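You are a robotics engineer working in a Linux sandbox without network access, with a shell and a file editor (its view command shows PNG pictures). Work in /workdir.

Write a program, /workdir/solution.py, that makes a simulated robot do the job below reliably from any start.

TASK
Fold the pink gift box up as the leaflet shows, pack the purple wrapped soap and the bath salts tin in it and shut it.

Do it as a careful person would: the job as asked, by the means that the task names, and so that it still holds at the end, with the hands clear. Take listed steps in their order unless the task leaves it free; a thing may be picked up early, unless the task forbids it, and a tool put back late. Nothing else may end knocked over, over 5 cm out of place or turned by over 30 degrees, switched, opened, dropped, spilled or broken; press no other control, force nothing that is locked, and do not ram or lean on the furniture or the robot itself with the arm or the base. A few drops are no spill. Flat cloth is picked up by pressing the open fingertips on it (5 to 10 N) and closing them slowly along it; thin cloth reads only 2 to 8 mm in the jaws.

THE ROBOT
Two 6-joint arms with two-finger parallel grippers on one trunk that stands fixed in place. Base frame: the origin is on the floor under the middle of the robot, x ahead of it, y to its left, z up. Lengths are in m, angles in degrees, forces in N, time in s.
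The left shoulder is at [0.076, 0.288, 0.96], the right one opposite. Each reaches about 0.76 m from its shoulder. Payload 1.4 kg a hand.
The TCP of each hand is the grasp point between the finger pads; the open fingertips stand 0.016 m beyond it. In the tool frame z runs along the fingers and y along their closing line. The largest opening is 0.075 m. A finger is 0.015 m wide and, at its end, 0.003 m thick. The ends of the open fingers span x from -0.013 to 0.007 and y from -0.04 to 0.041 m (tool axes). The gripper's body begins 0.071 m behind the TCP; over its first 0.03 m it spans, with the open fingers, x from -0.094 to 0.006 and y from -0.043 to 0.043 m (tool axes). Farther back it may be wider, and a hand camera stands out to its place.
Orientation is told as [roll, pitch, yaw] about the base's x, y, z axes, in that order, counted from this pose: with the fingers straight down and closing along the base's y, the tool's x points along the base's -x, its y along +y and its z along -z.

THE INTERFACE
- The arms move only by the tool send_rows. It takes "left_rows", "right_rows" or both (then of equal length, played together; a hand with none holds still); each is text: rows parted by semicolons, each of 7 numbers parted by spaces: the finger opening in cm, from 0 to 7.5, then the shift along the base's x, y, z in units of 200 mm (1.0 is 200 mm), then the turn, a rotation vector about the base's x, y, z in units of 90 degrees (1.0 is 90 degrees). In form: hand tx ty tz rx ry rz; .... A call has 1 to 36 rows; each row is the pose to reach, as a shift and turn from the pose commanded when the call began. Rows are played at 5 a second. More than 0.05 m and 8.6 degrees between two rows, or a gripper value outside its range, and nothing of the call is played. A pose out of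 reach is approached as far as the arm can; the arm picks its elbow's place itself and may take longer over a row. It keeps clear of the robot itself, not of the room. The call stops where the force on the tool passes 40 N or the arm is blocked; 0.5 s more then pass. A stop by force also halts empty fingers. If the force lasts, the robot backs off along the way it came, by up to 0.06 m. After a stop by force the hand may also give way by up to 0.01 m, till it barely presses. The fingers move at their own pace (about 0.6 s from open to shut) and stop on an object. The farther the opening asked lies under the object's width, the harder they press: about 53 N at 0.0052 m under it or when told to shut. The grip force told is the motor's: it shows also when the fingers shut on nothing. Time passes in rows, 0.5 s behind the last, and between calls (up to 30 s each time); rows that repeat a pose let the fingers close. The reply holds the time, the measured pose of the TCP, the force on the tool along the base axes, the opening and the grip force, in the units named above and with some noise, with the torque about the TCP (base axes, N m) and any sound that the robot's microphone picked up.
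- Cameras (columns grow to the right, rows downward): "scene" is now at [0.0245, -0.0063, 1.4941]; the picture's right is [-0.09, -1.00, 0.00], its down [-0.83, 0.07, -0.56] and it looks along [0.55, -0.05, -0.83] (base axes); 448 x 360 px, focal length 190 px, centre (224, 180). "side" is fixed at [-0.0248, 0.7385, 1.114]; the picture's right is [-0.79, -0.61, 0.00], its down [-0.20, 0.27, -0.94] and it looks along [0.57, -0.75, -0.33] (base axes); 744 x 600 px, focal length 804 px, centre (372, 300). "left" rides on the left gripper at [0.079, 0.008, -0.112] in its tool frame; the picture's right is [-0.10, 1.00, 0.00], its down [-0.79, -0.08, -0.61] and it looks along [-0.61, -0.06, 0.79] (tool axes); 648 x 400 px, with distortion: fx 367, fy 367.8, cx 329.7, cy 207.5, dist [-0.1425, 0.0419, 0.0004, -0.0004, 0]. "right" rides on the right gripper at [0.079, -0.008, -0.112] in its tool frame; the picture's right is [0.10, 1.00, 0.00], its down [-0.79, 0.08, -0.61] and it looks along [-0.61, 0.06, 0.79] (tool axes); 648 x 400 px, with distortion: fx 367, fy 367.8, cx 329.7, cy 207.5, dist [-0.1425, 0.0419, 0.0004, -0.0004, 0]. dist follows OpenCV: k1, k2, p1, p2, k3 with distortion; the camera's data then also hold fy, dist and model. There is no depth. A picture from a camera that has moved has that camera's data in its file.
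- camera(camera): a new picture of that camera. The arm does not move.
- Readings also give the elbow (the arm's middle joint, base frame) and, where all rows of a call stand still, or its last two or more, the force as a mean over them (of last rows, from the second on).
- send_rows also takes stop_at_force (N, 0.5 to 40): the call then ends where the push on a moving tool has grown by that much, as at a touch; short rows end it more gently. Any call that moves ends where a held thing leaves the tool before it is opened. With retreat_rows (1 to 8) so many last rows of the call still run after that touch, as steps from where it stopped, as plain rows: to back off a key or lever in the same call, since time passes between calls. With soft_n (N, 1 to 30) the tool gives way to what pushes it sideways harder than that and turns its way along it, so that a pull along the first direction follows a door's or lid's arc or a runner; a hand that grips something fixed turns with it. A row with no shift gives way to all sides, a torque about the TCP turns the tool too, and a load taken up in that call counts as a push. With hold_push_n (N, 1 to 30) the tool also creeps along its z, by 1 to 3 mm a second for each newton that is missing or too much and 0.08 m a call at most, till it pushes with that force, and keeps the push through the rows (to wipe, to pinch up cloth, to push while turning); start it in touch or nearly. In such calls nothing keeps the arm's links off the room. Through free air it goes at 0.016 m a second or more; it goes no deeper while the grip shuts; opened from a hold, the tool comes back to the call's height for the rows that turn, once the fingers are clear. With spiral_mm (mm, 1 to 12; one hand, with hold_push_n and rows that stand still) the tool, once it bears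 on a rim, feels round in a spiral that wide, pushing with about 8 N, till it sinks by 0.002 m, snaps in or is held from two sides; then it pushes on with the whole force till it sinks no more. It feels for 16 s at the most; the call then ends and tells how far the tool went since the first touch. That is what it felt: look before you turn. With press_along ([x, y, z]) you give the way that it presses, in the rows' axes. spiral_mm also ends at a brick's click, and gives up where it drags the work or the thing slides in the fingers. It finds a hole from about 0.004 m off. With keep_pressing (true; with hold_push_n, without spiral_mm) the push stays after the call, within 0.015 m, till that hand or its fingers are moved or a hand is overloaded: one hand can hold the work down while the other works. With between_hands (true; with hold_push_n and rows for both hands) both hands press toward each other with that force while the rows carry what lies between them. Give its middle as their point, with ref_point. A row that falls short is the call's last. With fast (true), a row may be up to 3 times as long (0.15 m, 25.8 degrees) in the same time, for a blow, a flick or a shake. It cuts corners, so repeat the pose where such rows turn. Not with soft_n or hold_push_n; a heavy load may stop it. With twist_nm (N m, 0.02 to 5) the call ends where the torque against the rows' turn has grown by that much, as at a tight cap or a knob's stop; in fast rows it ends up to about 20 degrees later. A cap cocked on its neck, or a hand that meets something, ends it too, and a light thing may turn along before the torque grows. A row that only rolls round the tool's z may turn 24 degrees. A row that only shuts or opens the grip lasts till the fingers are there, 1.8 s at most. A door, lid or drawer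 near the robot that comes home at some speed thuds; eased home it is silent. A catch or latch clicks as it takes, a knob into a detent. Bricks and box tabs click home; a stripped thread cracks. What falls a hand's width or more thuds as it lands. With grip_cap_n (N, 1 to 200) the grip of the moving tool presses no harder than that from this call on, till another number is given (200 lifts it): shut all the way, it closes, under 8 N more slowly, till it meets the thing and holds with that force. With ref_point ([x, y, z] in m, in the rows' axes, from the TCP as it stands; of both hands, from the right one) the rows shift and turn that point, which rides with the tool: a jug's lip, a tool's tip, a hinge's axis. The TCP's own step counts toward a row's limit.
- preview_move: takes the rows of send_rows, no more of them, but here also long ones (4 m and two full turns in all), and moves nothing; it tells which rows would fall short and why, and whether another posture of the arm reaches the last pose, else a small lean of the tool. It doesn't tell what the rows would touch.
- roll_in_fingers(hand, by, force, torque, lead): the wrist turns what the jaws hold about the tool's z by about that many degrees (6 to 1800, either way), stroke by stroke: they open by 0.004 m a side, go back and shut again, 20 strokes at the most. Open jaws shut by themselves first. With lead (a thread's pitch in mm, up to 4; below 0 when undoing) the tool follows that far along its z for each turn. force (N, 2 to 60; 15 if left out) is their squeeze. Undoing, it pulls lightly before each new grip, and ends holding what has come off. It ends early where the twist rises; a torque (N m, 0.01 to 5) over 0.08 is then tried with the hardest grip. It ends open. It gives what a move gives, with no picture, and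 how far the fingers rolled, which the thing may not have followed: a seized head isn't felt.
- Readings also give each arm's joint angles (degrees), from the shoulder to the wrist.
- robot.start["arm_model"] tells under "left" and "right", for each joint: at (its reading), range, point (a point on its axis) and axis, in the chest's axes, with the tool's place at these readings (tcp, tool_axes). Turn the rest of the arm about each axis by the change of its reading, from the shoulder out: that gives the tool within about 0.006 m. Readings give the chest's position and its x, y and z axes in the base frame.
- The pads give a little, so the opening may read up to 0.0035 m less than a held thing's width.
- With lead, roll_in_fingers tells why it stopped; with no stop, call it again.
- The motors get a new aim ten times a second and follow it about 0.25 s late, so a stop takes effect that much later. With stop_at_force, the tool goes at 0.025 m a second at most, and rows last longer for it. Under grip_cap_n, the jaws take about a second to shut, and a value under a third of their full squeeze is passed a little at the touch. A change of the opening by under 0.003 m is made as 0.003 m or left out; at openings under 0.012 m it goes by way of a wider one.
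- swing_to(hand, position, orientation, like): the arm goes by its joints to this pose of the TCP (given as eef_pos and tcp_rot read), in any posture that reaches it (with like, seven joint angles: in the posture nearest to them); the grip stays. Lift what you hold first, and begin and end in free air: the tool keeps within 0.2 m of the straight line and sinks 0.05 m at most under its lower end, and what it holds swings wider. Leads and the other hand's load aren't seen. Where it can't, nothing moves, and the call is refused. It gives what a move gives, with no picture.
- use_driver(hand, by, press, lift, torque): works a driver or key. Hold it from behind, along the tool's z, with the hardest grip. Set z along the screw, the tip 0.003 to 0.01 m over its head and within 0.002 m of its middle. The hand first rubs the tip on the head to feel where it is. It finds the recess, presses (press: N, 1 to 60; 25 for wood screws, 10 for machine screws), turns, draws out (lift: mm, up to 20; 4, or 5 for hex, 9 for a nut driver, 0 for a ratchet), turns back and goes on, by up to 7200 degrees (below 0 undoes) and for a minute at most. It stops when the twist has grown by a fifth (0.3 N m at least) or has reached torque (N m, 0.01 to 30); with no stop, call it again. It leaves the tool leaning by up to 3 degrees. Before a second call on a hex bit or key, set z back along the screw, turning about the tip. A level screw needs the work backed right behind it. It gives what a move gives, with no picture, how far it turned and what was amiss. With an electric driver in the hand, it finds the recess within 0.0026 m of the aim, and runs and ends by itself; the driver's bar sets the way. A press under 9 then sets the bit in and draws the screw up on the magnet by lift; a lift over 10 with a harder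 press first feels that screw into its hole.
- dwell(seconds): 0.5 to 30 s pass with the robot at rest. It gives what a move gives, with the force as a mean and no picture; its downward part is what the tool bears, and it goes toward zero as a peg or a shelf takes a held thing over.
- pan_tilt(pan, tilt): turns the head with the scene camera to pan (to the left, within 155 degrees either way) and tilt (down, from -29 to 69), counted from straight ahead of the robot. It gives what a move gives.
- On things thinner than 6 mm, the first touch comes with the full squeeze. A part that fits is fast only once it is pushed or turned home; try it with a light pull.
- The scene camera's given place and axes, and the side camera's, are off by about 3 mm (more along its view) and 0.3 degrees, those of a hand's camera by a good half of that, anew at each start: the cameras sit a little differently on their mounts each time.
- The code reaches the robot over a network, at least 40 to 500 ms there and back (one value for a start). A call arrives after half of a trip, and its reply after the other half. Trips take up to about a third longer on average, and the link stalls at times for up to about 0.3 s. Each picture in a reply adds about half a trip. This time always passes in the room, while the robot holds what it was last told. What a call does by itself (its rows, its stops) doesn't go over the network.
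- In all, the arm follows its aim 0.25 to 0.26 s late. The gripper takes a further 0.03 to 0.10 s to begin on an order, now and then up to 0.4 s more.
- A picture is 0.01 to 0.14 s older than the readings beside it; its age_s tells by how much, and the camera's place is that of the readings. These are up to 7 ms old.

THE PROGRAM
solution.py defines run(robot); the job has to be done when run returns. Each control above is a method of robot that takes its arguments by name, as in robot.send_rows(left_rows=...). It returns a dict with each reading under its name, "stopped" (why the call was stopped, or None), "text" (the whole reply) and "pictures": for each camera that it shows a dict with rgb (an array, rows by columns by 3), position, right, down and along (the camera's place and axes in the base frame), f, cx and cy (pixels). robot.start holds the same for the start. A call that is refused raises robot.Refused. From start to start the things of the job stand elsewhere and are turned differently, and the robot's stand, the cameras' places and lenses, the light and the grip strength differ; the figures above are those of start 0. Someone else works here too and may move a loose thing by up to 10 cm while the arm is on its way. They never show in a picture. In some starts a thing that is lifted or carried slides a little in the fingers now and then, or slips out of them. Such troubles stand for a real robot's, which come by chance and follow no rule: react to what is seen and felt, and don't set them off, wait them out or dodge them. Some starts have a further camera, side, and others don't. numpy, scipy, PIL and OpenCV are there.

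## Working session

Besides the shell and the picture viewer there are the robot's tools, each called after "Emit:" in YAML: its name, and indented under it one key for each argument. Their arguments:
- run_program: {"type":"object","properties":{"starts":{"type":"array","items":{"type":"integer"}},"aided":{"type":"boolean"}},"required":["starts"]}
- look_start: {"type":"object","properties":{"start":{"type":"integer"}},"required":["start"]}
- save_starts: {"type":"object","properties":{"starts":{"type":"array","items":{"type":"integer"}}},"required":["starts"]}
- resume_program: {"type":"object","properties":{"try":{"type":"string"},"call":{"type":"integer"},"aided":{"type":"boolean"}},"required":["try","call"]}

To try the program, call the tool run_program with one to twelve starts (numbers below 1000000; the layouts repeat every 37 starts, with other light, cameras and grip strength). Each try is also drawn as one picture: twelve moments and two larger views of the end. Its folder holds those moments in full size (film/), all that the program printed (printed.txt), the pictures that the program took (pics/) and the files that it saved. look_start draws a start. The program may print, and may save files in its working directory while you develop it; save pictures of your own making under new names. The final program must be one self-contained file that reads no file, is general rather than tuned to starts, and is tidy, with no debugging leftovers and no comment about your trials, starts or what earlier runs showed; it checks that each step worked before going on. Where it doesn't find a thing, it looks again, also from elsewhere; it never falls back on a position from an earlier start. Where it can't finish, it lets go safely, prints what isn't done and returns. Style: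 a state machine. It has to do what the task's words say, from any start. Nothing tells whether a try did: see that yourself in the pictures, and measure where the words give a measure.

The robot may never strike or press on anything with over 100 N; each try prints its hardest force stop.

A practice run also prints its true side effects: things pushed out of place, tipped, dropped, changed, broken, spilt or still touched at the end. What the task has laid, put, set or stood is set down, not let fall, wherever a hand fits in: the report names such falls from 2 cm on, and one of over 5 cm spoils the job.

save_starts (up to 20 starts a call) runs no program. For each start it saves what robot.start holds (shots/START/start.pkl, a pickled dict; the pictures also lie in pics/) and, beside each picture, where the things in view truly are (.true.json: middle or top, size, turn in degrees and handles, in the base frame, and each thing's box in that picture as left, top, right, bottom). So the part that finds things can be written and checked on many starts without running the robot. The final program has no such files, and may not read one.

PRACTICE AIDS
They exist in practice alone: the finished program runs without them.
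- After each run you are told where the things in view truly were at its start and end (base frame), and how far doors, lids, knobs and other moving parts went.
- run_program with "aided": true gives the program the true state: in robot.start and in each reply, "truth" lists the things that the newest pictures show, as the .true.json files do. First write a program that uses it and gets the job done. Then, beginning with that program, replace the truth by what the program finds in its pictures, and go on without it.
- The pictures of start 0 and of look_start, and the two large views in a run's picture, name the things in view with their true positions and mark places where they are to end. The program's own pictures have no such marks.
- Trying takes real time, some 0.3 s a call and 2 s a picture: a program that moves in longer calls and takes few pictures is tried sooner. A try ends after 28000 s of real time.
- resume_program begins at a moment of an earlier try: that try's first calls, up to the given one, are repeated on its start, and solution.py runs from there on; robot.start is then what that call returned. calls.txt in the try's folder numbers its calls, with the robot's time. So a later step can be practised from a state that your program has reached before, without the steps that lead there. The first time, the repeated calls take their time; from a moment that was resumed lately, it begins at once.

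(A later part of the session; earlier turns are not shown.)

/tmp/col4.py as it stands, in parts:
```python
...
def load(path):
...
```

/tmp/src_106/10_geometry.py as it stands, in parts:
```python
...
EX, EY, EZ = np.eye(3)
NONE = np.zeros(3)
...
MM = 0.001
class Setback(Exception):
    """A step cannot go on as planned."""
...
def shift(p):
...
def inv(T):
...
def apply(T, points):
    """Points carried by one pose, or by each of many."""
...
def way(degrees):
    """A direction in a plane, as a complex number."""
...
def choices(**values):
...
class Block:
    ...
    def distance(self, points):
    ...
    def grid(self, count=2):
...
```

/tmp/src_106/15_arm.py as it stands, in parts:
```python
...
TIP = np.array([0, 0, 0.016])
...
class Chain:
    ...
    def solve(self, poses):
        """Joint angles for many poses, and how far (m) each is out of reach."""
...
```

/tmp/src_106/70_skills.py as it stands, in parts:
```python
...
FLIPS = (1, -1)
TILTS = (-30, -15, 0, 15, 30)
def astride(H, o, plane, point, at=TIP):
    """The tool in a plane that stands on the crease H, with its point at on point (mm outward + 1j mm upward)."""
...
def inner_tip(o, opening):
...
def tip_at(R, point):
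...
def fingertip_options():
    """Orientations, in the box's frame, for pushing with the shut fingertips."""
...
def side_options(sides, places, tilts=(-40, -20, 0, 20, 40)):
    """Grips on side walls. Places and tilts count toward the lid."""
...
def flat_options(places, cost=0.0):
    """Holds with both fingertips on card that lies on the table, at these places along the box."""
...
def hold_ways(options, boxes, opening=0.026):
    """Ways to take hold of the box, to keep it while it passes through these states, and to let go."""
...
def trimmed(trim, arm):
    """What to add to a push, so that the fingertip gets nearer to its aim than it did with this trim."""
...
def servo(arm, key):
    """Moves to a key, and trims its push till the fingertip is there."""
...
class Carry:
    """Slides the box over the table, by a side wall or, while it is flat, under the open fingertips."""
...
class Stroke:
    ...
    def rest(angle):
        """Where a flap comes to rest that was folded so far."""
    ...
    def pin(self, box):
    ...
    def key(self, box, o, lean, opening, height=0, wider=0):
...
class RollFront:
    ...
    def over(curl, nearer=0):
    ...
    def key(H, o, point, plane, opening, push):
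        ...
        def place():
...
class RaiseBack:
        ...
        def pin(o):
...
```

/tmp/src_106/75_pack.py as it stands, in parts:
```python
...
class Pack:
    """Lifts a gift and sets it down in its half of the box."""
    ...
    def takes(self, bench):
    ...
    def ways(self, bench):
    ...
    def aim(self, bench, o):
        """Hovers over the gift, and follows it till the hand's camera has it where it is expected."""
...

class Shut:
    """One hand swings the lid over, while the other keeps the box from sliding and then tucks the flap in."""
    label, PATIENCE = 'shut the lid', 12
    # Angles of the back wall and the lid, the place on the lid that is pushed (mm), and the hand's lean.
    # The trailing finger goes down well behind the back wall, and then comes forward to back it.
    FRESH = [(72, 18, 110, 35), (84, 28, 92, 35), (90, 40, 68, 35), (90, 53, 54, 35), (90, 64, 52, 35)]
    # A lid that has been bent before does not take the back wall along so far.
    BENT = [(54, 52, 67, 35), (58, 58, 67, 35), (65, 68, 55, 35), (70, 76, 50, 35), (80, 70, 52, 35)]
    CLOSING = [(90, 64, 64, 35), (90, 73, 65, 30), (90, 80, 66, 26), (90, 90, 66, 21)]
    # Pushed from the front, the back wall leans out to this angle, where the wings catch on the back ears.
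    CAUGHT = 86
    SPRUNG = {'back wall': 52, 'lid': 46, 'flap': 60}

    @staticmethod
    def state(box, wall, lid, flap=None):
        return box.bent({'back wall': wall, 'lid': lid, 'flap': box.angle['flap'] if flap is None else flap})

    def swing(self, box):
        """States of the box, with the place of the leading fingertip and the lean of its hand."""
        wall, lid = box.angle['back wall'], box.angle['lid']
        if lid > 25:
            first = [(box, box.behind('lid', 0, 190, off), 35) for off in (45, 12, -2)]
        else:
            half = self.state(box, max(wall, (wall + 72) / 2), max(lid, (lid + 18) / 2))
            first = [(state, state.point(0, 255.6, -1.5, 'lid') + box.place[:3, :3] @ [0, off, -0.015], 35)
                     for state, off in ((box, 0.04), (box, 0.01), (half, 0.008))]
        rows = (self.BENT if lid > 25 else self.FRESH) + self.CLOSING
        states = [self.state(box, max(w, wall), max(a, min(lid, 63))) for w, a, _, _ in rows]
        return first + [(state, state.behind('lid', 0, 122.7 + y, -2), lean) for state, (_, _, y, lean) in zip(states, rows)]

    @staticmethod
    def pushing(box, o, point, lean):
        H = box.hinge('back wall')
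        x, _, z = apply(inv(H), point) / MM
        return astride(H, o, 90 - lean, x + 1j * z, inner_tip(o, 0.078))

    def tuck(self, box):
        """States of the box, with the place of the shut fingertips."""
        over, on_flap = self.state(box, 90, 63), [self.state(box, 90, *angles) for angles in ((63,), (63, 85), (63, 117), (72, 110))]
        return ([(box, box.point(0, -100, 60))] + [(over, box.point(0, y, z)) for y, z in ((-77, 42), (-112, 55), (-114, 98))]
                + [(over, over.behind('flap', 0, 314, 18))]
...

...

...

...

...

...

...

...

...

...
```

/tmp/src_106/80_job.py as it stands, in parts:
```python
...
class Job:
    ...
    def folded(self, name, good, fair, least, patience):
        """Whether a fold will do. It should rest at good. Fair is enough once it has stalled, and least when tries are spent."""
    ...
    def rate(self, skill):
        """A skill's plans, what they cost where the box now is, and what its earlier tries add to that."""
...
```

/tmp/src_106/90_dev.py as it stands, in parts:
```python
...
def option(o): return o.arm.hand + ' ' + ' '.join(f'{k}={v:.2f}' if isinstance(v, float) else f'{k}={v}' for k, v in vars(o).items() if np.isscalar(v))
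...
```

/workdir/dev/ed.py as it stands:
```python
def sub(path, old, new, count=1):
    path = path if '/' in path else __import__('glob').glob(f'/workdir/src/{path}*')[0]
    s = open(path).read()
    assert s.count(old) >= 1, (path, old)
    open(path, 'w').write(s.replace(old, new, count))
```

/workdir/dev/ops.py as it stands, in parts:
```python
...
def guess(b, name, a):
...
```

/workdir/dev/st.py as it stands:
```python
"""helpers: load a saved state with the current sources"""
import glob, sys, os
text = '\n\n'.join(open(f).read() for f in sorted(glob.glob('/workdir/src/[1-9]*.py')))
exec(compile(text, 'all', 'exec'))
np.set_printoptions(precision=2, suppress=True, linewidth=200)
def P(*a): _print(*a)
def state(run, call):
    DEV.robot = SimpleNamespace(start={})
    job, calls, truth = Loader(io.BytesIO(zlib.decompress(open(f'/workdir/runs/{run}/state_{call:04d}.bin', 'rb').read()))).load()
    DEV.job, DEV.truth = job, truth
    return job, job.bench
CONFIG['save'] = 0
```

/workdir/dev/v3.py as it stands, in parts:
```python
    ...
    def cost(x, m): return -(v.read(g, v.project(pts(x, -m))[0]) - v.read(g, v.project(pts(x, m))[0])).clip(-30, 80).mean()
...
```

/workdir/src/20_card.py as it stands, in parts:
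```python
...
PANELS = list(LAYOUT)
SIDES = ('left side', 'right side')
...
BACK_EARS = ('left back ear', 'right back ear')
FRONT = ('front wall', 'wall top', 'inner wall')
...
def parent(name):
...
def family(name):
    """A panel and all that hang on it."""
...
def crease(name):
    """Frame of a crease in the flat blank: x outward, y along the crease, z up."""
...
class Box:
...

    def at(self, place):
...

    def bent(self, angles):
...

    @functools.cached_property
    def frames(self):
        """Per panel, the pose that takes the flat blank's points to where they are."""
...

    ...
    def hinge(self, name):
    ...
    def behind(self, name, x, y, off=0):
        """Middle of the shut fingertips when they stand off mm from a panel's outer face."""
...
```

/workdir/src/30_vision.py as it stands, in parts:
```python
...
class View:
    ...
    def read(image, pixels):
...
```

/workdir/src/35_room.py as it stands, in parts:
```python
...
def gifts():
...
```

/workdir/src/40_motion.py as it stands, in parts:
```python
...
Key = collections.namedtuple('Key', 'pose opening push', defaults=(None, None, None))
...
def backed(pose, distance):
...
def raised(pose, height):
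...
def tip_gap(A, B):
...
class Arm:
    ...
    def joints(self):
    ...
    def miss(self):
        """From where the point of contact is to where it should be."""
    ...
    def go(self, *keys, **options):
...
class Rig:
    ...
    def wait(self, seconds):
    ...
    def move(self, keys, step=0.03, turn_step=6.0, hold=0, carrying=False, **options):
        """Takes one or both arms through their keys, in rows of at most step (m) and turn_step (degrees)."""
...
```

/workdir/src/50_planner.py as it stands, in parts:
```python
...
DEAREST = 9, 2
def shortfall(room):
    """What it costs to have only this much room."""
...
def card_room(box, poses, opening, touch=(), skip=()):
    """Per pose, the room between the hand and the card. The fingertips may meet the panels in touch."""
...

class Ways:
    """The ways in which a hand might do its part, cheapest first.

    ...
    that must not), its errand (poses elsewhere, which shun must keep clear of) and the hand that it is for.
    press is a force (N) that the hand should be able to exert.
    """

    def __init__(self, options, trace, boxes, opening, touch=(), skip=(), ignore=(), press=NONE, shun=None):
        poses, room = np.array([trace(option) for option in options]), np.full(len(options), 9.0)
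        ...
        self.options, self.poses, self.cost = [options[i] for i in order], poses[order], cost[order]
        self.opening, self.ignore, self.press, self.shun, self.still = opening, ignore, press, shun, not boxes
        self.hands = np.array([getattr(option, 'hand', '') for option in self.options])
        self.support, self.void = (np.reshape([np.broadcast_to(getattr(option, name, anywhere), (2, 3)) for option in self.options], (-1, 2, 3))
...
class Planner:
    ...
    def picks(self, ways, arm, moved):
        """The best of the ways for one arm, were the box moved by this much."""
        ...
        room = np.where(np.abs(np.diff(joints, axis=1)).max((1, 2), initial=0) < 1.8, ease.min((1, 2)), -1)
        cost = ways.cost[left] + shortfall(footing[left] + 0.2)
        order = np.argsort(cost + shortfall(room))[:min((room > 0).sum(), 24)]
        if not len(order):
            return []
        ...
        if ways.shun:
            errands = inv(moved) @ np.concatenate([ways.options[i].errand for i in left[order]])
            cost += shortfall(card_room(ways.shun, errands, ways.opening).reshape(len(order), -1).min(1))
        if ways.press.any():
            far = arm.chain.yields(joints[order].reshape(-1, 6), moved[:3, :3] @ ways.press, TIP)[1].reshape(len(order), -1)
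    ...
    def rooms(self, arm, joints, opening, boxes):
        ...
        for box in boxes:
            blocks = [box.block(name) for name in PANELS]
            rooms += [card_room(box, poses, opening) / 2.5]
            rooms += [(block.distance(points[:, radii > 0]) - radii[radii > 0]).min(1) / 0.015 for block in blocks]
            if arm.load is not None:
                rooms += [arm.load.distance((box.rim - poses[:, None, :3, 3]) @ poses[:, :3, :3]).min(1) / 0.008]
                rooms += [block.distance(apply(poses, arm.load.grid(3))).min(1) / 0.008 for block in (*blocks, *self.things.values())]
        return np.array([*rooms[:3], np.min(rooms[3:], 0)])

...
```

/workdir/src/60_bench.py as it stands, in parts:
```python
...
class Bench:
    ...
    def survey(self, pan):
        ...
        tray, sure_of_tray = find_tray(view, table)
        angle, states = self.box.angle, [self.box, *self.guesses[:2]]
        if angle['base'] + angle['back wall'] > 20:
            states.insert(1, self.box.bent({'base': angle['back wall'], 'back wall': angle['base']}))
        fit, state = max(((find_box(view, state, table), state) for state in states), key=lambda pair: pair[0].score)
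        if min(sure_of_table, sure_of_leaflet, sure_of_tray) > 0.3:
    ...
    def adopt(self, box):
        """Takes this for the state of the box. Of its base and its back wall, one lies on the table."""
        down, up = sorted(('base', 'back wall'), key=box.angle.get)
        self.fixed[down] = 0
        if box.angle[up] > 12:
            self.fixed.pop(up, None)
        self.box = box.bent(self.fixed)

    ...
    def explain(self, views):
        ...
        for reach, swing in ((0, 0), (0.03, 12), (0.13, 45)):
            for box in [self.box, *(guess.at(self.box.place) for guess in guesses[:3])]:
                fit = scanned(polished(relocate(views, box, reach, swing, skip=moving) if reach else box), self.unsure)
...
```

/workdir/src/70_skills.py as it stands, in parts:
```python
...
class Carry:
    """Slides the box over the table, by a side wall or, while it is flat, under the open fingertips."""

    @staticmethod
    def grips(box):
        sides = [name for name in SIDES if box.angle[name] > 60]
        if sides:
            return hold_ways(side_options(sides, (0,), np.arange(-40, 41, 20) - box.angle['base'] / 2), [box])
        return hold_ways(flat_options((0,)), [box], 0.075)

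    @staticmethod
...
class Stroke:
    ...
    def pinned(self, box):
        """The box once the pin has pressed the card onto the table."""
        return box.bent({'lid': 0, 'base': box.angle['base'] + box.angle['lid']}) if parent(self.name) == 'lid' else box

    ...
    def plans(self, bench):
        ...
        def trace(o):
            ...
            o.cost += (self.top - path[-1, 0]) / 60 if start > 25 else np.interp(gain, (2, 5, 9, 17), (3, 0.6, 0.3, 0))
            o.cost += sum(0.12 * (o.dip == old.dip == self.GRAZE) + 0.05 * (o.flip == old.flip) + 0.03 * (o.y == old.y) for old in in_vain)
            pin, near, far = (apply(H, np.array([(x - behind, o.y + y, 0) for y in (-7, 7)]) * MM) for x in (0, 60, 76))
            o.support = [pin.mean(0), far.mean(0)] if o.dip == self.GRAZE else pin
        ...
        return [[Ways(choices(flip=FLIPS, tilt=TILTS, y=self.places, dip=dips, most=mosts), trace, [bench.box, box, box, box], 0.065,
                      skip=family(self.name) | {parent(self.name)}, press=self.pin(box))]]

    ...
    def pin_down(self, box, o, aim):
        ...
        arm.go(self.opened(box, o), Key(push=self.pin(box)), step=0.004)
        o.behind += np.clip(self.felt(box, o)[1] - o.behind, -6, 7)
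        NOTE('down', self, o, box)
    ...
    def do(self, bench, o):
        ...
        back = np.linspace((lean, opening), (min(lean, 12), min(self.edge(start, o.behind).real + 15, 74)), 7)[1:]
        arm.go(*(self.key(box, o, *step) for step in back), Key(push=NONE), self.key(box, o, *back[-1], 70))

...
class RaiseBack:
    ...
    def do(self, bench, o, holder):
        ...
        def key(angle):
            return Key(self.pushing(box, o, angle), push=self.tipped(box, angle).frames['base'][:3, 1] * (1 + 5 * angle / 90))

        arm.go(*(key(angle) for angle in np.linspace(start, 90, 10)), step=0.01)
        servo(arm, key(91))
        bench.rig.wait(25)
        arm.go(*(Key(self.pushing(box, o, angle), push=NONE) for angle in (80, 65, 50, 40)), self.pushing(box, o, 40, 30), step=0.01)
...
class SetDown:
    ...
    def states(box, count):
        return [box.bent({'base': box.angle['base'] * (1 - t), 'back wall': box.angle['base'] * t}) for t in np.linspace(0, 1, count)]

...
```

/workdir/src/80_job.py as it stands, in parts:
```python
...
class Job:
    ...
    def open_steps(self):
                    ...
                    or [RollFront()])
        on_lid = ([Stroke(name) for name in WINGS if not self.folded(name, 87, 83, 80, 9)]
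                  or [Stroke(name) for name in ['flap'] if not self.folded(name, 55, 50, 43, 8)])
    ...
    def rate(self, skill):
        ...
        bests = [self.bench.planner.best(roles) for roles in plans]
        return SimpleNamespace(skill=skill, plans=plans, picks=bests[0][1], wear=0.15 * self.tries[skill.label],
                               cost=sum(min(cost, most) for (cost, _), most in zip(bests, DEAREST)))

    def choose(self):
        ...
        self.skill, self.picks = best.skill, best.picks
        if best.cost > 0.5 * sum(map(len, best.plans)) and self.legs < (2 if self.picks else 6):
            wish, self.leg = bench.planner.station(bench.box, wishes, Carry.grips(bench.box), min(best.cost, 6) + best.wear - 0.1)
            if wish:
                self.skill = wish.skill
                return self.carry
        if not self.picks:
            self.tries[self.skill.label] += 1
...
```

```bash
cd /workdir; export OMP_NUM_THREADS=1 OPENBLAS_NUM_THREADS=1; python3 - <<'E'
exec(open('/workdir/dev/ed.py').read())
# rocked states
sub('20', """    @functools.cached_property
    def frames(self):""", """    def rocked(self, share):
        \"\"\"The box rocked on its back crease: it stands on its base at 0, and lies on its back wall at 1.\"\"\"
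        fold = self.angle['base'] + self.angle['back wall']
        return self.bent({'base': fold * share, 'back wall': fold * (1 - share)})

    def rockings(self):
        \"\"\"The other ways in which the box may have come to rest.\"\"\"
        states = map(self.rocked, (0, 1, 0.35, 0.65))
        return [state for state in states if abs(state.angle['base'] - self.angle['base']) > 6]

    def propped(self):
        \"\"\"Whether the box leans on something, with neither its base nor its back wall on the table.\"\"\"
        return min(self.angle['base'], self.angle['back wall']) > 7

    @functools.cached_property
    def frames(self):""")
sub('60', """        angle, states = self.box.angle, [self.box, *self.guesses[:2]]
        if angle['base'] + angle['back wall'] > 20:
            states.insert(1, self.box.bent({'base': angle['back wall'], 'back wall': angle['base']}))
""", """        states = [self.box, *self.box.rockings()[:2], *self.guesses[:2]]
""")
sub('60', """        \"\"\"Takes this for the state of the box. Of its base and its back wall, one lies on the table.\"\"\"
        down, up = sorted(('base', 'back wall'), key=box.angle.get)
        self.fixed[down] = 0
        if box.angle[up] > 12:
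            self.fixed.pop(up, None)
""", """        \"\"\"Takes this for the state of the box. Unless it is propped, its base or its back wall lies on the table.\"\"\"
        down, up = sorted(('base', 'back wall'), key=box.angle.get)
        self.fixed[down] = 0
        for name in (down, up) if box.propped() else (up,) if box.angle[up] > 12 else ():
            self.fixed.pop(name, None)
""")
sub('60', """            for box in [self.box, *(guess.at(self.box.place) for guess in guesses[:3])]:""",
 """            for box in [self.box, *(guess.at(self.box.place) for guess in guesses[:3]), *(self.box.rockings() if reach else ())]:""")
sub('70', """        return box.bent({'lid': 0, 'base': box.angle['base'] + box.angle['lid']}) if parent(self.name) == 'lid' else box""",
 """        return box.bent({'lid': 0, 'base': box.angle['base'] + box.angle['lid']}).rocked(1) if parent(self.name) == 'lid' else box""")
sub('70', """        return [box.bent({'base': box.angle['base'] * (1 - t), 'back wall': box.angle['base'] * t}) for t in np.linspace(0, 1, count)]""",
 """        return [box.rocked(share) for share in np.linspace(box.angle['base'] / (box.angle['base'] + box.angle['back wall']), 0, count)]""")
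sub('80', """                               cost=sum(min(cost, most) for (cost, _), most in zip(bests, DEAREST)))""",
 """                               cost=sum(min(cost, most) for (cost, _), most in zip(bests, DEAREST)) + self.bench.box.propped())""")
# stroke
sub('70', """        arm.go(*(self.key(box, o, *step) for step in back), Key(push=NONE), self.key(box, o, *back[-1], 70))""",
 """        # The pin lifts slowly at first, or the springing card might rock the box over.
        arm.go(*(self.key(box, o, *step) for step in back), Key(push=NONE),
               *(self.key(box, o, *back[-1], height) for height in (*range(2, 15, 2), 70)))""")
sub('70', """            o.cost += sum(0.12 * (o.dip == old.dip == self.GRAZE) + 0.05 * (o.flip == old.flip) + 0.03 * (o.y == old.y) for old in in_vain)
""", """            o.cost += sum(0.1 * (o.dip == old.dip == self.GRAZE) + 0.03 * (o.y == old.y) for old in in_vain)
""")
sub('70', """skip=family(self.name) | {parent(self.name)}, press=self.pin(box))]]""",
 """skip=family(self.name) | {parent(self.name)}, press=self.pin(box), avoid=[old.joints[-1] for old in in_vain])]]""")
sub('70', """        o.behind += np.clip(self.felt""", """        if arm.miss()[2] < -0.006:
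            raise Setback('the fingertip does not reach the card')
        o.behind += np.clip(self.felt""")
sub('50', """    press is a force (N) that the hand should be able to exert.
""", """    press is a force (N) that the hand should be able to exert, and avoid lists last postures of tries that were in vain.
""")
sub('50', "press=NONE, shun=None):", "press=NONE, shun=None, avoid=()):")
sub('50', """        self.opening, self.ignore, self.press, self.shun, self.still = opening, ignore, press, shun, not boxes
""", """        self.opening, self.ignore, self.press, self.shun, self.avoid, self.still = opening, ignore, press, shun, avoid, not boxes
""")
sub('50', """        cost = ways.cost[left] + shortfall(footing[left] + 0.2)
""", """        cost = ways.cost[left] + shortfall(footing[left] + 0.2)
        cost += sum(0.25 * np.exp(-4 * np.sum((joints[:, -1] - old) ** 2, 1)) for old in ways.avoid)
""")
sub('50', """            errands = inv(moved) @ np.concatenate([ways.options[i].errand for i in left[order]])
            cost += shortfall(card_room(ways.shun, errands, ways.opening).reshape(len(order), -1).min(1))
""", """            errands, box = np.concatenate([ways.options[i].errand for i in left[order]]), ways.shun.at(moved @ ways.shun.place)
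            body = arm.chain.body(arm.chain.solve(errands)[0], round(ways.opening, 3))
            room = np.minimum(card_room(box, errands, ways.opening) / 2, link_room(box, *body) - 0.5)
            cost += shortfall(room.reshape(len(order), -1).min(1))
""")
sub('50', """class Ways:""", """def link_room(box, points, radii):
    \"\"\"Per posture, the room between the balls that stand for an arm's links and the card.\"\"\"
    return np.min([(box.block(name).distance(points[:, radii > 0]) - radii[radii > 0]).min(1) for name in PANELS], 0) / 0.015


class Ways:""")
sub('50', """            blocks = [box.block(name) for name in PANELS]
            rooms += [card_room(box, poses, opening) / 2.5]
            rooms += [(block.distance(points[:, radii > 0]) - radii[radii > 0]).min(1) / 0.015 for block in blocks]
""", """            rooms += [card_room(box, poses, opening) / 2.5, link_room(box, points, radii)]
""")
sub('50', """                rooms += [block.distance(apply(poses, arm.load.grid(3))).min(1) / 0.008 for block in (*blocks, *self.things.values())]""",
 """                rooms += [block.distance(apply(poses, arm.load.grid(3))).min(1) / 0.008
                          for block in (*map(box.block, PANELS), *self.things.values())]""")
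# raise back
sub('70', "[:3, 1] * (1 + 5 * angle / 90))", "[:3, 1] * (3.5 + 3.5 * angle / 90))")
sub('70', """        servo(arm, key(91))
""", """        if np.linalg.norm(arm.miss()) < 0.03:
            servo(arm, key(91))
""")
# wings
sub('80', "self.folded(name, 87, 83, 80, 9)", "self.folded(name, 91, 88, 85, 10)")
E
cat > /tmp/t.py <<'E'
exec(open('/workdir/dev/st.py').read())
job, b = state('106_start48', 537)
sk = Pack(b.gifts[1]); w = job.rate(sk); P(w.cost, w.picks and option(w.picks[0]))
for o in sk.takes(b)[:40:4]:
    body = o.arm.chain.body(o.joints, 0.068)
    P(option(o), card_room(b.box, o.poses, 0.068).round(1), link_room(b.box, *body).round(1))
E
python3 /tmp/t.py; grep -n "def body" -A22 src/15_arm.py; grep -n "def hand_parts" -B12 -A32 src/15_arm.py
```

```text
1.452188968180458 left roll=0 lean=-38 cant=0 cost=1.27 hand=left half=-1.00 end=180
left roll=320 lean=-25 cant=0 cost=0.17 [-1.6 -1.1] [5.8 3.4]
left roll=280 lean=-38 cant=0 cost=0.25 [-3.1 -5.1] [3.7 0.3]
left roll=0 lean=-38 cant=0 cost=0.26 [0.3 1.1] [6.2 3.1]
right roll=60 lean=0 cant=0 cost=0.00 [-2.5 -3.2] [4.2 1.4]
right roll=340 lean=0 cant=0 cost=0.00 [ 1.2 -0.8] [6.6 4.7]
right roll=20 lean=0 cant=0 cost=0.00 [0.4 1.2] [5.4 3.3]
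right roll=40 lean=-12 cant=0 cost=0.08 [-0.5 -1.4] [5.5 2.7]
right roll=300 lean=12 cant=0 cost=0.08 [ 4.7 -1. ] [9.2 7.8]
right roll=0 lean=-12 cant=0 cost=0.08 [1.1 1.7] [5.5 2.9]
125:    def body(self, joints, opening):
126-        """Points of the hand, then centres of spheres along the wrist and the forearm; with their radii."""
127-        links, hand, wrist = self.links(joints), np.vstack(hand_parts(opening)), self.wrist()
128-        out = unit(self.point[4] - wrist)
129-        points = np.concatenate([apply(links[5] @ self.tool, hand),
130-                                 apply(links[3], [wrist + out * 0.035, wrist + out * 0.06]),
131-                                 apply(links[2], np.linspace(self.point[2], self.point[3], 6))], 1)
132-        return points, np.r_[np.zeros(len(hand)), 0.033, 0.033, [0.038] * 5, 0.045]
133-
134-
5-FINGER = np.array([(-71, -94, 8, 29), (-65, -90, 8, 27), (-52, -60, 8, 23), (-40, -38, 8, 19), (-30, -28, 7.5, 16),
6-                   (-20, -20, 7, 13), (-10, -15, 6.5, 10), (0, -11, 6, 7), (8, -8, 5.5, 5), (16, -5, 5, 3)]) * MM
7-TRUNK = Block(np.eye(4), (-0.2, -0.15, 0.3), (0.125, 0.15, 1.5))
8-SHELF = Block(np.eye(4), (-0.12, -0.42, 0.79), (0.168, 0.42, 0.86))
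9-# The joints trail their command by friction (radians), and give way to a load (N m per radian).
10-LAG = np.radians([0.25, 0.8, 0.5, 0.5, 0.45, 0.38])
11-STIFFNESS = np.array([80, 80, 80, 10, 10, 10.0])
12-# An arm counts as blocked if its tool stays much farther than this behind its command.
13-MOST_LEAD = 0.08
14-
15-
16-@functools.lru_cache(64)
17:def hand_parts(opening):
18-    """Points on the two fingers, the gripper's body, its motor and its camera, in the tool frame."""
19-    finger = np.array([(x, y, z) for z, x0, x1, thick in FINGER[1:]
20-                       for x in np.linspace(x0, x1, 2 + int((x1 - x0) / 0.022))
21-                       for y in (opening / 2, min(opening / 2 + thick, 0.05))])
22-    body = [(x, y, z) for x in (-94, -69, -44, -19, 6) for y in (-44, -22, 0, 22, 44) for z in (-71, -92)]
23-    motor = [(-44 + 30 * d.real, 30 * d.imag, z) for d in way(np.arange(8) * 45) for z in (-120, -150, -175, -197)]
24-    camera = [(82 + x, y, -122 + z) for x, z in ((-20, 0), (20, 0), (0, 20), (0, -20)) for y in (-22, 22)]
25-    camera += [(x, 0, -126) for x in (0, 20, 40)]
26-    return finger, finger * [1, -1, 1], np.array(body) * MM, np.array(motor) * MM, np.array(camera) * MM
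27-
28-
29-def hand_distance(points, opening):
30-    """Roughly how far points in the tool frame lie outside the hand."""
31-    x, y, z = points[..., 0], np.abs(points[..., 1]), points[..., 2]
32-    x0, x1, thick = (np.interp(z, FINGER[:, 0], column) for column in FINGER.T[1:])
33-    fingers = [(x0 - x) * np.interp(z, (-0.05, -0.02), (0.5, 0.9)), x - x1, opening / 2 - y,
34-               y - np.minimum(opening / 2 + thick, 0.05), z - 0.016, -0.075 - z]
35-    body = [np.abs(x + 0.044) - 0.05, y - 0.044, np.abs(z + 0.083) - 0.012]
36-    motor = [np.hypot(x + 0.044, y) - 0.03, np.abs(z + 0.145) - 0.052]
37-    camera = [np.abs(x - 0.082) - 0.02, y - 0.022, np.abs(z + 0.122) - 0.02]
38-    return functools.reduce(np.minimum, [functools.reduce(np.maximum, part) for part in (fingers, body, motor, camera)])
39-
40-
41-class Chain:
42-    """Kinematics of one arm."""
43-
44-    def __init__(self, model, chest):
45-        self.used = [i for i, (low, high) in enumerate(model['range']) if high > low]
46-        self.zero = np.radians(model['at'])[self.used]
47-        self.low, self.high = np.radians(model['range'])[self.used].T
48-        self.point = np.array(model['point'])[self.used] + chest
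49-        self.axis = np.array([unit(model['axis'][i]) for i in self.used])
```

```bash
cd /workdir; grep -h "Setback" runs/10[3-6]_*/out.txt | sed 's/.*Setback: //; s/row [0-9]*/row N/' | cut -c1-70 | sort | uniq -c | sort -rn | head -20; grep "not as it was\|not where it was" runs/10[3-6]_*/out.txt | cut -c1-100
```

```text
     24 the box is lost
     14 the purple wrapped soap is not to be seen
     12 the flap does not go in
     10 the table, the leaflet, the tray or the box is not to be seen
      7 the box is not as it was
      7 no way to shut the lid
      7 no way to pack the bath salts tin
      5 stopped in row N (left hand): the force on the tool passed its limit a
      3 stopped in row N (right hand): the held thing left the tool
      2 the purple wrapped soap is not where it was
      1 the right arm could not be calibrated
      1 the fingers have caught on something
      1 the bath salts tin does not go in
runs/105_start23/out.txt:[764 t2450 c235] PRINT Setback: the box is not as it was
runs/105_start23/out.txt:[775 t2499 c249] PRINT Setback: the box is not as it was
runs/105_start23/out.txt:[858 t2814 c288] PRINT Setback: the box is not as it was
runs/105_start25/out.txt:[495 t1632 c184] PRINT Setback: the purple wrapped soap is not where it was
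runs/105_start25/out.txt:[675 t2166 c278] PRINT Setback: the purple wrapped soap is not where it was
runs/105_start35/out.txt:[545 t1780 c305] PRINT Setback: the box is not as it was
runs/106_start40/out.txt:[861 t2646 c426] PRINT Setback: the box is not as it was
runs/106_start40/out.txt:[892 t2770 c476] PRINT Setback: the box is not as it was
runs/106_start70/out.txt:[387 t1351 c116] PRINT Setback: the box is not as it was
```

```bash
cd /workdir; export OMP_NUM_THREADS=1 OPENBLAS_NUM_THREADS=1; python3 - <<'E'
exec(open('/workdir/dev/ed.py').read())
sub('50', "room = np.minimum(card_room(box, errands, ways.opening) / 2, link_room(box, *body) - 0.5)", "room = np.minimum(card_room(box, errands, ways.opening) / 2 - 0.5, link_room(box, *body) - 0.5)")
sub('80', """        return SimpleNamespace(skill=skill, plans=plans, picks=bests[0][1], wear=0.15 * self.tries[skill.label],
                               cost=sum(min(cost, most) for (cost, _), most in zip(bests, DEAREST)) + self.bench.box.propped())""",
"""        costs = [min(cost, most) + self.bench.box.propped() for (cost, _), most in zip(bests, DEAREST)]
        return SimpleNamespace(skill=skill, plans=plans, picks=bests[0][1], cost=sum(costs), wear=0.15 * self.tries[skill.label],
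                               awkward=any(cost > 0.5 * len(roles) for cost, roles in zip(costs, plans)))""")
sub('80', """        if best.cost > 0.5 * sum(map(len, best.plans)) and self.legs < (2 if self.picks else 6):
            wish, self.leg = bench.planner.station(bench.box, wishes, Carry.grips(bench.box), min(best.cost, 6) + best.wear - 0.1)
            if wish:
                self.skill = wish.skill
                return self.carry
""", """        if best.awkward and self.legs < (2 if self.picks else 6):
            for grips in itertools.islice(Carry.grips(bench), 1 if self.picks else 2):
                wish, self.leg = bench.planner.station(bench.box, wishes, grips, min(best.cost, 6) + best.wear - 0.1)
                if wish:
                    self.skill = wish.skill
                    return self.carry
""")
sub('70', """    def grips(box):
        sides = [name for name in SIDES if box.angle[name] > 60]
        if sides:
            return hold_ways(side_options(sides, (0,), np.arange(-40, 41, 20) - box.angle['base'] / 2), [box])
        return hold_ways(flat_options((0,)), [box], 0.075)
""", """    def grips(bench):
        \"\"\"The kinds of hold that the box offers, the surer one first.\"\"\"
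        box = bench.box
        sides = [name for name in SIDES if box.angle[name] > 60]
        if sides:
            yield hold_ways(side_options(sides, (0,), np.arange(-40, 41, 20) - box.angle['base'] / 2), [box])
        if all(gift.spot is None for gift in bench.gifts):
            yield hold_ways(flat_options((190 if box.angle['base'] > 10 else 0,)), [box], 0.075)
""")
sub('70', '''"""Slides the box over the table, by a side wall or, while it is flat, under the open fingertips."""''', '''"""Slides the box over the table, by a side wall or else under the open fingertips."""''')

s = open('/workdir/src/75_pack.py').read()
s = s[:s.index('class Shut:')] + '''class Shut:
    """One hand swings the lid over, while the other keeps the box from sliding and then tucks the flap in."""
    label, PATIENCE = 'shut the lid', 12
    # Angles of the back wall and the lid, the place on the lid that is pushed (mm), the hand's lean, and its push (N) forward
    # and down. The trailing finger goes down well behind the back wall, and then comes forward to back it.
    FRESH = [(72, 18, 110, 35, 1, 0), (84, 28, 92, 35, 1.5, 0), (90, 40, 68, 35, 2, 0.5), (90, 52, 54, 35, 1.5, 1.5),
             (90, 61, 52, 36, 0.5, 2.3), (90, 61, 64, 37, 0.7, 1.8)]
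    # A lid that has been bent before takes the back wall along only if it is pushed near its crease.
    BENT = [(62, 50, 26, 25, 1, 0), (76, 52, 26, 25, 1.5, 0), (89, 55, 26, 25, 2, 0.5), (90, 60, 38, 30, 1.5, 0.8),
            (90, 61, 52, 36, 0.7, 1), (90, 61, 64, 37, 0.7, 0.8)]
    CLOSING = [(90, 67, 64, 33, 0, 0), (90, 73, 65, 30, 0, 0), (90, 80, 66, 26, 0, 0), (90, 90, 66, 21, 1, 2.5)]
    # Pushed from the front, the back wall leans out to CAUGHT, where the wings catch on the back ears.
    # With the lid at AJAR, the flap then swings clear over the front wall.
    CAUGHT, AJAR = 86, 67
    SPRUNG = {'back wall': 52, 'lid': 46, 'flap': 60}

    @staticmethod
    def state(box, wall, lid, flap=None):
        return box.bent({'back wall': wall, 'lid': lid, 'flap': box.angle['flap'] if flap is None else flap})

    def swing(self, box):
        """Steps of the hand on the lid: the box's state, the leading fingertip's place, the hand's lean and its push."""
        wall, lid = box.angle['back wall'], box.angle['lid']
        if lid > 25:
            steps = [(box, box.behind('lid', 0, 149, off) + EZ * high, 25, 0, 0) for off, high in ((45, 0.04), (14, 0), (0, 0))]
        else:
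            half = self.state(box, max(wall, (wall + 72) / 2), max(lid, (lid + 18) / 2))
            steps = [(state, state.point(0, 255.6, -1.5, 'lid') + box.place[:3, :3] @ [0, off, -0.015], 35, push, 0)
                     for state, off, push in ((box, 0.04, 0), (box, 0.01, 0), (half, 0.008, 0.5))]
        for w, a, y, *rest in (self.BENT if lid > 25 else self.FRESH) + self.CLOSING:
            state = self.state(box, max(w, wall), max(a, min(lid, 61)))
            steps.append((state, state.behind('lid', 0, 122.7 + y, -2), *rest))
        return steps

    @staticmethod
    def pushing(box, o, _, point, lean, forward, down):
        H = box.hinge('back wall')
        x, _, z = apply(inv(H), point) / MM
        pose = astride(H, o, 90 - lean, x + 1j * z, inner_tip(o, 0.078))
        return Key(backed(pose, 0.005 * abs(way(o.tilt).imag)), push=-forward * box.place[:3, 1] - down * EZ)

    def tuck(self, box):
        """States of the box, with the place of the shut fingertips."""
        over, on_flap = self.state(box, 90, 61), [self.state(box, 90, *angles) for angles in ((61,), (61, 85), (61, 117), (72, 110))]
        return ([(box, box.point(0, y, z)) for y, z in ((-55, 125), (-95, 70))]
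                + [(over, over.point(0, y, z)) for y, z in ((-77, 42), (-112, 55), (-114, 100))] + [(over, over.behind('flap', 0, 314, 18))]
                + [(state, state.behind('flap', 0, 283.6, off)) for state, off in zip(on_flap, (8, 0, 0, 0))])

    def plans(self, bench):
        box = bench.box
        swing, tuck = self.swing(box), self.tuck(box)
        swing = swing[:8:-1] + swing[:9]

        def swinging(o):
            o.cost, o.support = (o.tilt / 40) ** 2, box.point(0, 0, 0)
            poses = [self.pushing(box, o, *step).pose for step in swing]
            return [raised(poses[-1], 0.07), *poses]

        def tucking(o):
            o.cost += 0.6 * max(0.45 - o.R[1, 2], 0)
            return [tip_at(box.place[:3, :3] @ o.R, point) for _, point in tuck]

        return [[Ways(fingertip_options(), tucking, [state for state, _ in tuck], 0.0, touch=('flap', *FRONT)),
                 Ways(choices(flip=FLIPS, tilt=TILTS, y=[0]), swinging, [box] + [step[0] for step in swing], 0.075,
                      skip=(*BACK_EARS, 'back wall', 'lid', 'flap'))]]

    def held(self, box, holder):
        """The box as the holder has it: slid back onto the trailing finger, with the lid under the leading one."""
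        tips = apply(inv(box.place) @ holder.arm.pose(), [inner_tip(holder, 0.078), inner_tip(holder, -0.075)])
        lead, trail = tips / MM @ [0, 1, 1j]
        slid = np.clip(trail.real - 75.4, -10, 16)
        slope = np.degrees(np.angle(lead - slid - 71.5 - 51.2 * way(self.CAUGHT))) + abs(holder.tilt) / 14
        return box.at(box.place @ shift(EY * slid * MM)).bent({'back wall': self.CAUGHT, 'lid': slope - self.CAUGHT})

    @staticmethod
    def on_flap(state, R):
        """The tool with the corner of its shut fingertips on the flap, and clear of the front wall."""
        inward = state.frames['flap'][:3, 2]
        point = state.point(0, 283.6, -1.5, 'flap') - inward * (np.abs(inward @ R[:, :2]) @ [0.005, 0.003])
        return tip_at(R, point + EZ * max(state.point(0, 0, 59)[2] - point[2], 0))

    def bend_flap(self, box, o, holder):
        """Pushes the flap over till it hangs straight down. The worker follows the box as it gives way, and the holder keeps the lid ajar."""
        arm, other, R, back = o.arm, holder.arm, box.place[:3, :3] @ o.R, box.place[:3, 1]
        trim, rest, down, other.contact = NONE, box.angle['flap'], -other.push[2], TIP
        for flap in np.arange(118, rest + 3, -11)[::-1]:
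            for attempt in range(4):
                state = self.held(box, holder).bent({'flap': flap})
                pose, low = self.on_flap(state, R), state.angle['lid'] - self.AJAR
                if attempt and np.linalg.norm(tip_gap(pose, arm.pose())[:3]) < 0.0035 and low < 4:
                    break
                trim = trimmed(trim, arm) if attempt else trim
                down = np.clip(down - 0.12 * np.clip(low - np.clip(low, -3, 1), -4, 6), -2.5, 3)
                push = state.frames['flap'][:3, 2] * 0.07 * min(flap - rest, 50) + trim
                arm.rig.move({arm: [Key(pose, push=push)], other: [Key(push=-0.7 * back * (1 + push @ back) - down * EZ)]}, step=0.004)
        return self.held(box, holder)

    @staticmethod
    def sink(arm, most):
        """Presses harder, little by little, till the fingertip is down at its aim."""
        while arm.miss()[2] < 0 and arm.push[2] > -most:
            arm.go(Key(push=arm.push - EZ), hold=1)

    def back_off(self, bench, other, swing, reason):
        bench.expect(self.SPRUNG, bench.box.angle, {'back wall': 47, 'lid': 20}, low=-20, high=20)
        other.go(*(Key(key.pose, push=NONE) for key in swing[8::-1]), step=0.015)
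        raise Setback(reason)

    def do(self, bench, o, holder):
        arm, other, rig = o.arm, holder.arm, bench.rig
        R = bench.box.place[:3, :3] @ o.R
        # Each hand is corrected from above the box, where its camera sees the most.
        bench.approach(other, raised(self.pushing(bench.box, holder, *self.swing(bench.box)[8]).pose, 0.07), 0.075)
        seen_from_above = other.chain
        bench.travel(other, self.pushing(bench.box, holder, *self.swing(bench.box)[0]).pose)
        other.chain = seen_from_above
        bench.approach(arm, tip_at(R, self.tuck(bench.box)[0][1]), 0.0)
        box = bench.box
        swing = [self.pushing(box, holder, *step) for step in self.swing(box)]
        tuck, back, rest = [tip_at(R, point) for _, point in self.tuck(box)], box.place[:3, 1], box.angle['flap']
        arm.go(*tuck[1:3], step=0.01)
        other.contact = inner_tip(holder, 0.075)
        other.go(swing[1], step=0.01)
        other.go(*swing[2:9], swing[8]._replace(push=swing[8].push * 0.85), step=0.008, hold=1)
        if other.miss()[2] < -0.014:
            self.back_off(bench, other, swing, 'the lid does not come over')
        bench.expect({'back wall': 89, 'lid': 91, 'flap': 87}, {**self.SPRUNG, 'flap': rest},
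                     {'back wall': 85, 'lid': 65, 'flap': rest}, low=-15, high=8)
        arm.go(*tuck[3:7], step=0.012)
        state = self.bend_flap(box, o, holder)
        lower = [self.on_flap(self.state(state, self.CAUGHT, lid, flap), R) for lid, flap in ((74, 117), (81, 112), (87, 107))]
        rig.move({arm: lower, other: [Key(key.pose, push=other.push - EZ * (i + 1) / 2) for i, key in enumerate(swing[9:12])]}, step=0.003, hold=1)
        other.contact = inner_tip(holder, 0.075)
        self.sink(other, 7)
        sunk, away = self.held(box, holder).angle['lid'] > 77, shift(-0.015 * back) @ backed(arm.aim(), 0.035)
        rig.move({arm: [Key(push=NONE), away], other: [Key(push=(other.push * EZ - back) * sunk), Key()]}, step=0.008)
        if not sunk:
            bench.box = box
            self.back_off(bench, other, swing, 'the flap does not go in')
        other.go(swing[12], step=0.004, hold=2)
        self.sink(other, 9)
        rig.wait(30)
        other.go(Key(push=NONE), raised(other.aim(), 0.03), raised(swing[8].pose, 0.07), step=0.015)
'''
open('/workdir/src/75_pack.py', 'w').write(s)
E
cat dev/dry2.py | head -60
```

```text
"""Dry run: perfect robot, perfect eyes. dry2.py layouts..."""
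import sys, os, glob, pickle, json
text = '\n\n'.join(open(f).read().strip('\n') + '\n' for f in sorted(glob.glob('/workdir/src/[1-9]*.py'))).replace('#CONFIG#', "CONFIG = dict(pics=0, save=0, moves=0)")
os.makedirs('/tmp/dry', exist_ok=True); open('/tmp/dry/sol%d.py' % os.getpid(), 'w').write(text)
exec(compile(text, '/tmp/dry/sol%d.py' % os.getpid(), 'exec'))
LAY = pickle.load(open('/workdir/dev/layouts.pkl', 'rb'))
class Fake:
    class Refused(Exception): pass
    def __init__(s, start):
        s.start = dict(start); s.st = {k: v for k, v in start.items() if k not in ('pictures',)}; s.pics = start['pictures']
        s.T = {h: frame(from_rpy(start[h + '_tcp_rot']), start[h + '_eef_pos']) for h in HANDS}; s.rows = 0; s.held = 0
    def put(s, h, T):
        s.T[h] = T; s.st[h + '_eef_pos'] = T[:3, 3].tolist(); s.st[h + '_tcp_rot'] = to_rpy(T[:3, :3]).tolist()
    def reply(s, t=0): s.st['time'] += t + 0.8; return {**s.st, 'stopped': None, 'text': 'heard: click' if isinstance(DEV.job and DEV.job.skill, LockFront) and t == 0.6000000000000001 * 0 + s.mark else ''}
    mark = -1
    def send_rows(s, left_rows=None, right_rows=None, **k):
        for h, rows in (('left', left_rows), ('right', right_rows)):
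            if not rows: continue
            A = s.T[h]; n = len(rows.split(';')); assert n <= 36
            for r in rows.split(';'):
                v = np.array(r.split(), float); T = frame(turn(v[4:] * np.pi / 2) @ A[:3, :3], A[:3, 3] + v[1:4] * 0.2); d = gap(T, s.T[h])
                assert np.linalg.norm(d[:3]) <= 0.05 and np.degrees(np.linalg.norm(d[3:])) <= 8.6 and 0 <= v[0] <= 7.5, ('row', h, d, v)
                s.put(h, T); s.st[h + '_grip_width'] = v[0] / 100; s.rows += 1
                if k.get('grip_cap_n') in (15, 40) and isinstance(DEV.job.skill, Pack): s.held = DEV.job.skill.gift.size[1]
                if k.get('grip_cap_n') == 200: s.held = 0
                if k.get('grip_cap_n') == 10 and isinstance(DEV.job.skill, Stroke) and DEV.job.bench.box.angle[DEV.job.skill.name] < 25: v[0] += 0.7 + (DEV.job.bench.box.angle[DEV.job.skill.name] > 20) * 1.4
                s.st[h + '_grip_width'] = max(s.held, v[0] / 100)
        return s.reply(n * 0.2)
    def swing_to(s, hand, position, orientation, **k): s.put(hand, frame(from_rpy(orientation), position)); return s.reply(2)
    def dwell(s, seconds): return s.reply(seconds)
    def pan_tilt(s, **k): return s.reply()
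def survey(b, pan):
    t = L['truth']['pink gift box']; g = [L['truth'].get(x.name) for x in b.gifts]
    tray = L['tray'] if K not in (1, 21) else lying(*(np.array(g[0]['centre'][:2]) + g[1]['centre'][:2]) / 2, g[0]['yaw'] + 90, TABLE)
    b.planner, b.box = Planner(b.rig, L['table'], L['leaflet'] if K != 26 else L['table'] @ shift((0.38, 0, 0)), tray), b.box.at(lying(*t['centre'][:2], t['yaw']))
def look(b):
    if isinstance(DEV.job.skill, LockFront): b.rig.clicks = 2
    if 'noisy' in sys.argv and DEV.calls > 3:
        p, old = b.box.place, getattr(DEV, 'old', b.box.place); flat = max(b.box.angle[s] for s in SIDES) < 60
        xy = p[:2, 3] + (old[:2, 3] - p[:2, 3]) * RNG.uniform(0, 0.4) * flat + RNG.normal(0, 0.003, 2)
        b.box = b.box.at(lying(*xy, heading(p) + RNG.normal(0, 1.5)))
        b.box = b.box.bent({n: b.box.angle[n] + RNG.normal(-2, 3) for n in b.unsure if n not in FRONT and b.box.angle[n] > 5 and not isinstance(DEV.job.skill, Shut)})
    DEV.old = b.box.place
    b.adopt(b.box); b.unsure, b.guesses = {}, []; P('SEEN', est_box(b.box))
    plans = [v for a in b.arms.values() if a.calibrated for v in b.viewpoints(a, b.box.rim.mean(0), count=10)]
    if not plans: P('NO VIEW')
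    else: b.take(min(plans, key=lambda v: v.distance))
def calibrate(b, arm): arm.calibrated = arm.chain
def gfind(g, views, near, reach):
    if g.place is not None: return g.place
    if g.name in TRUE: return TRUE[g.name]
    t = L['truth'][g.name]; return lying(*t['centre'][:2], t['yaw'], TABLE + 0.003 + g.size[2])
_find = Bench.find
def find(b, g):
    if g.place is not None: TRUE[g.name] = g.place
    if isinstance(DEV.job.skill, Pull) and b.hunted: TRUE[g.name] = shift(-unit(g.place[:3, 3] * [1, 1, 0]) * 0.05) @ g.place
    _find(b, g)
def picture(arm): return Bench.view_from(arm, arm.goal)
Bench.survey, Bench.look, Bench.calibrate, Bench.glance, Gift.find, Arm.picture, Bench.find = survey, look, calibrate, lambda b, a: None, gfind, picture, find
NOTE = lambda *a: None
```

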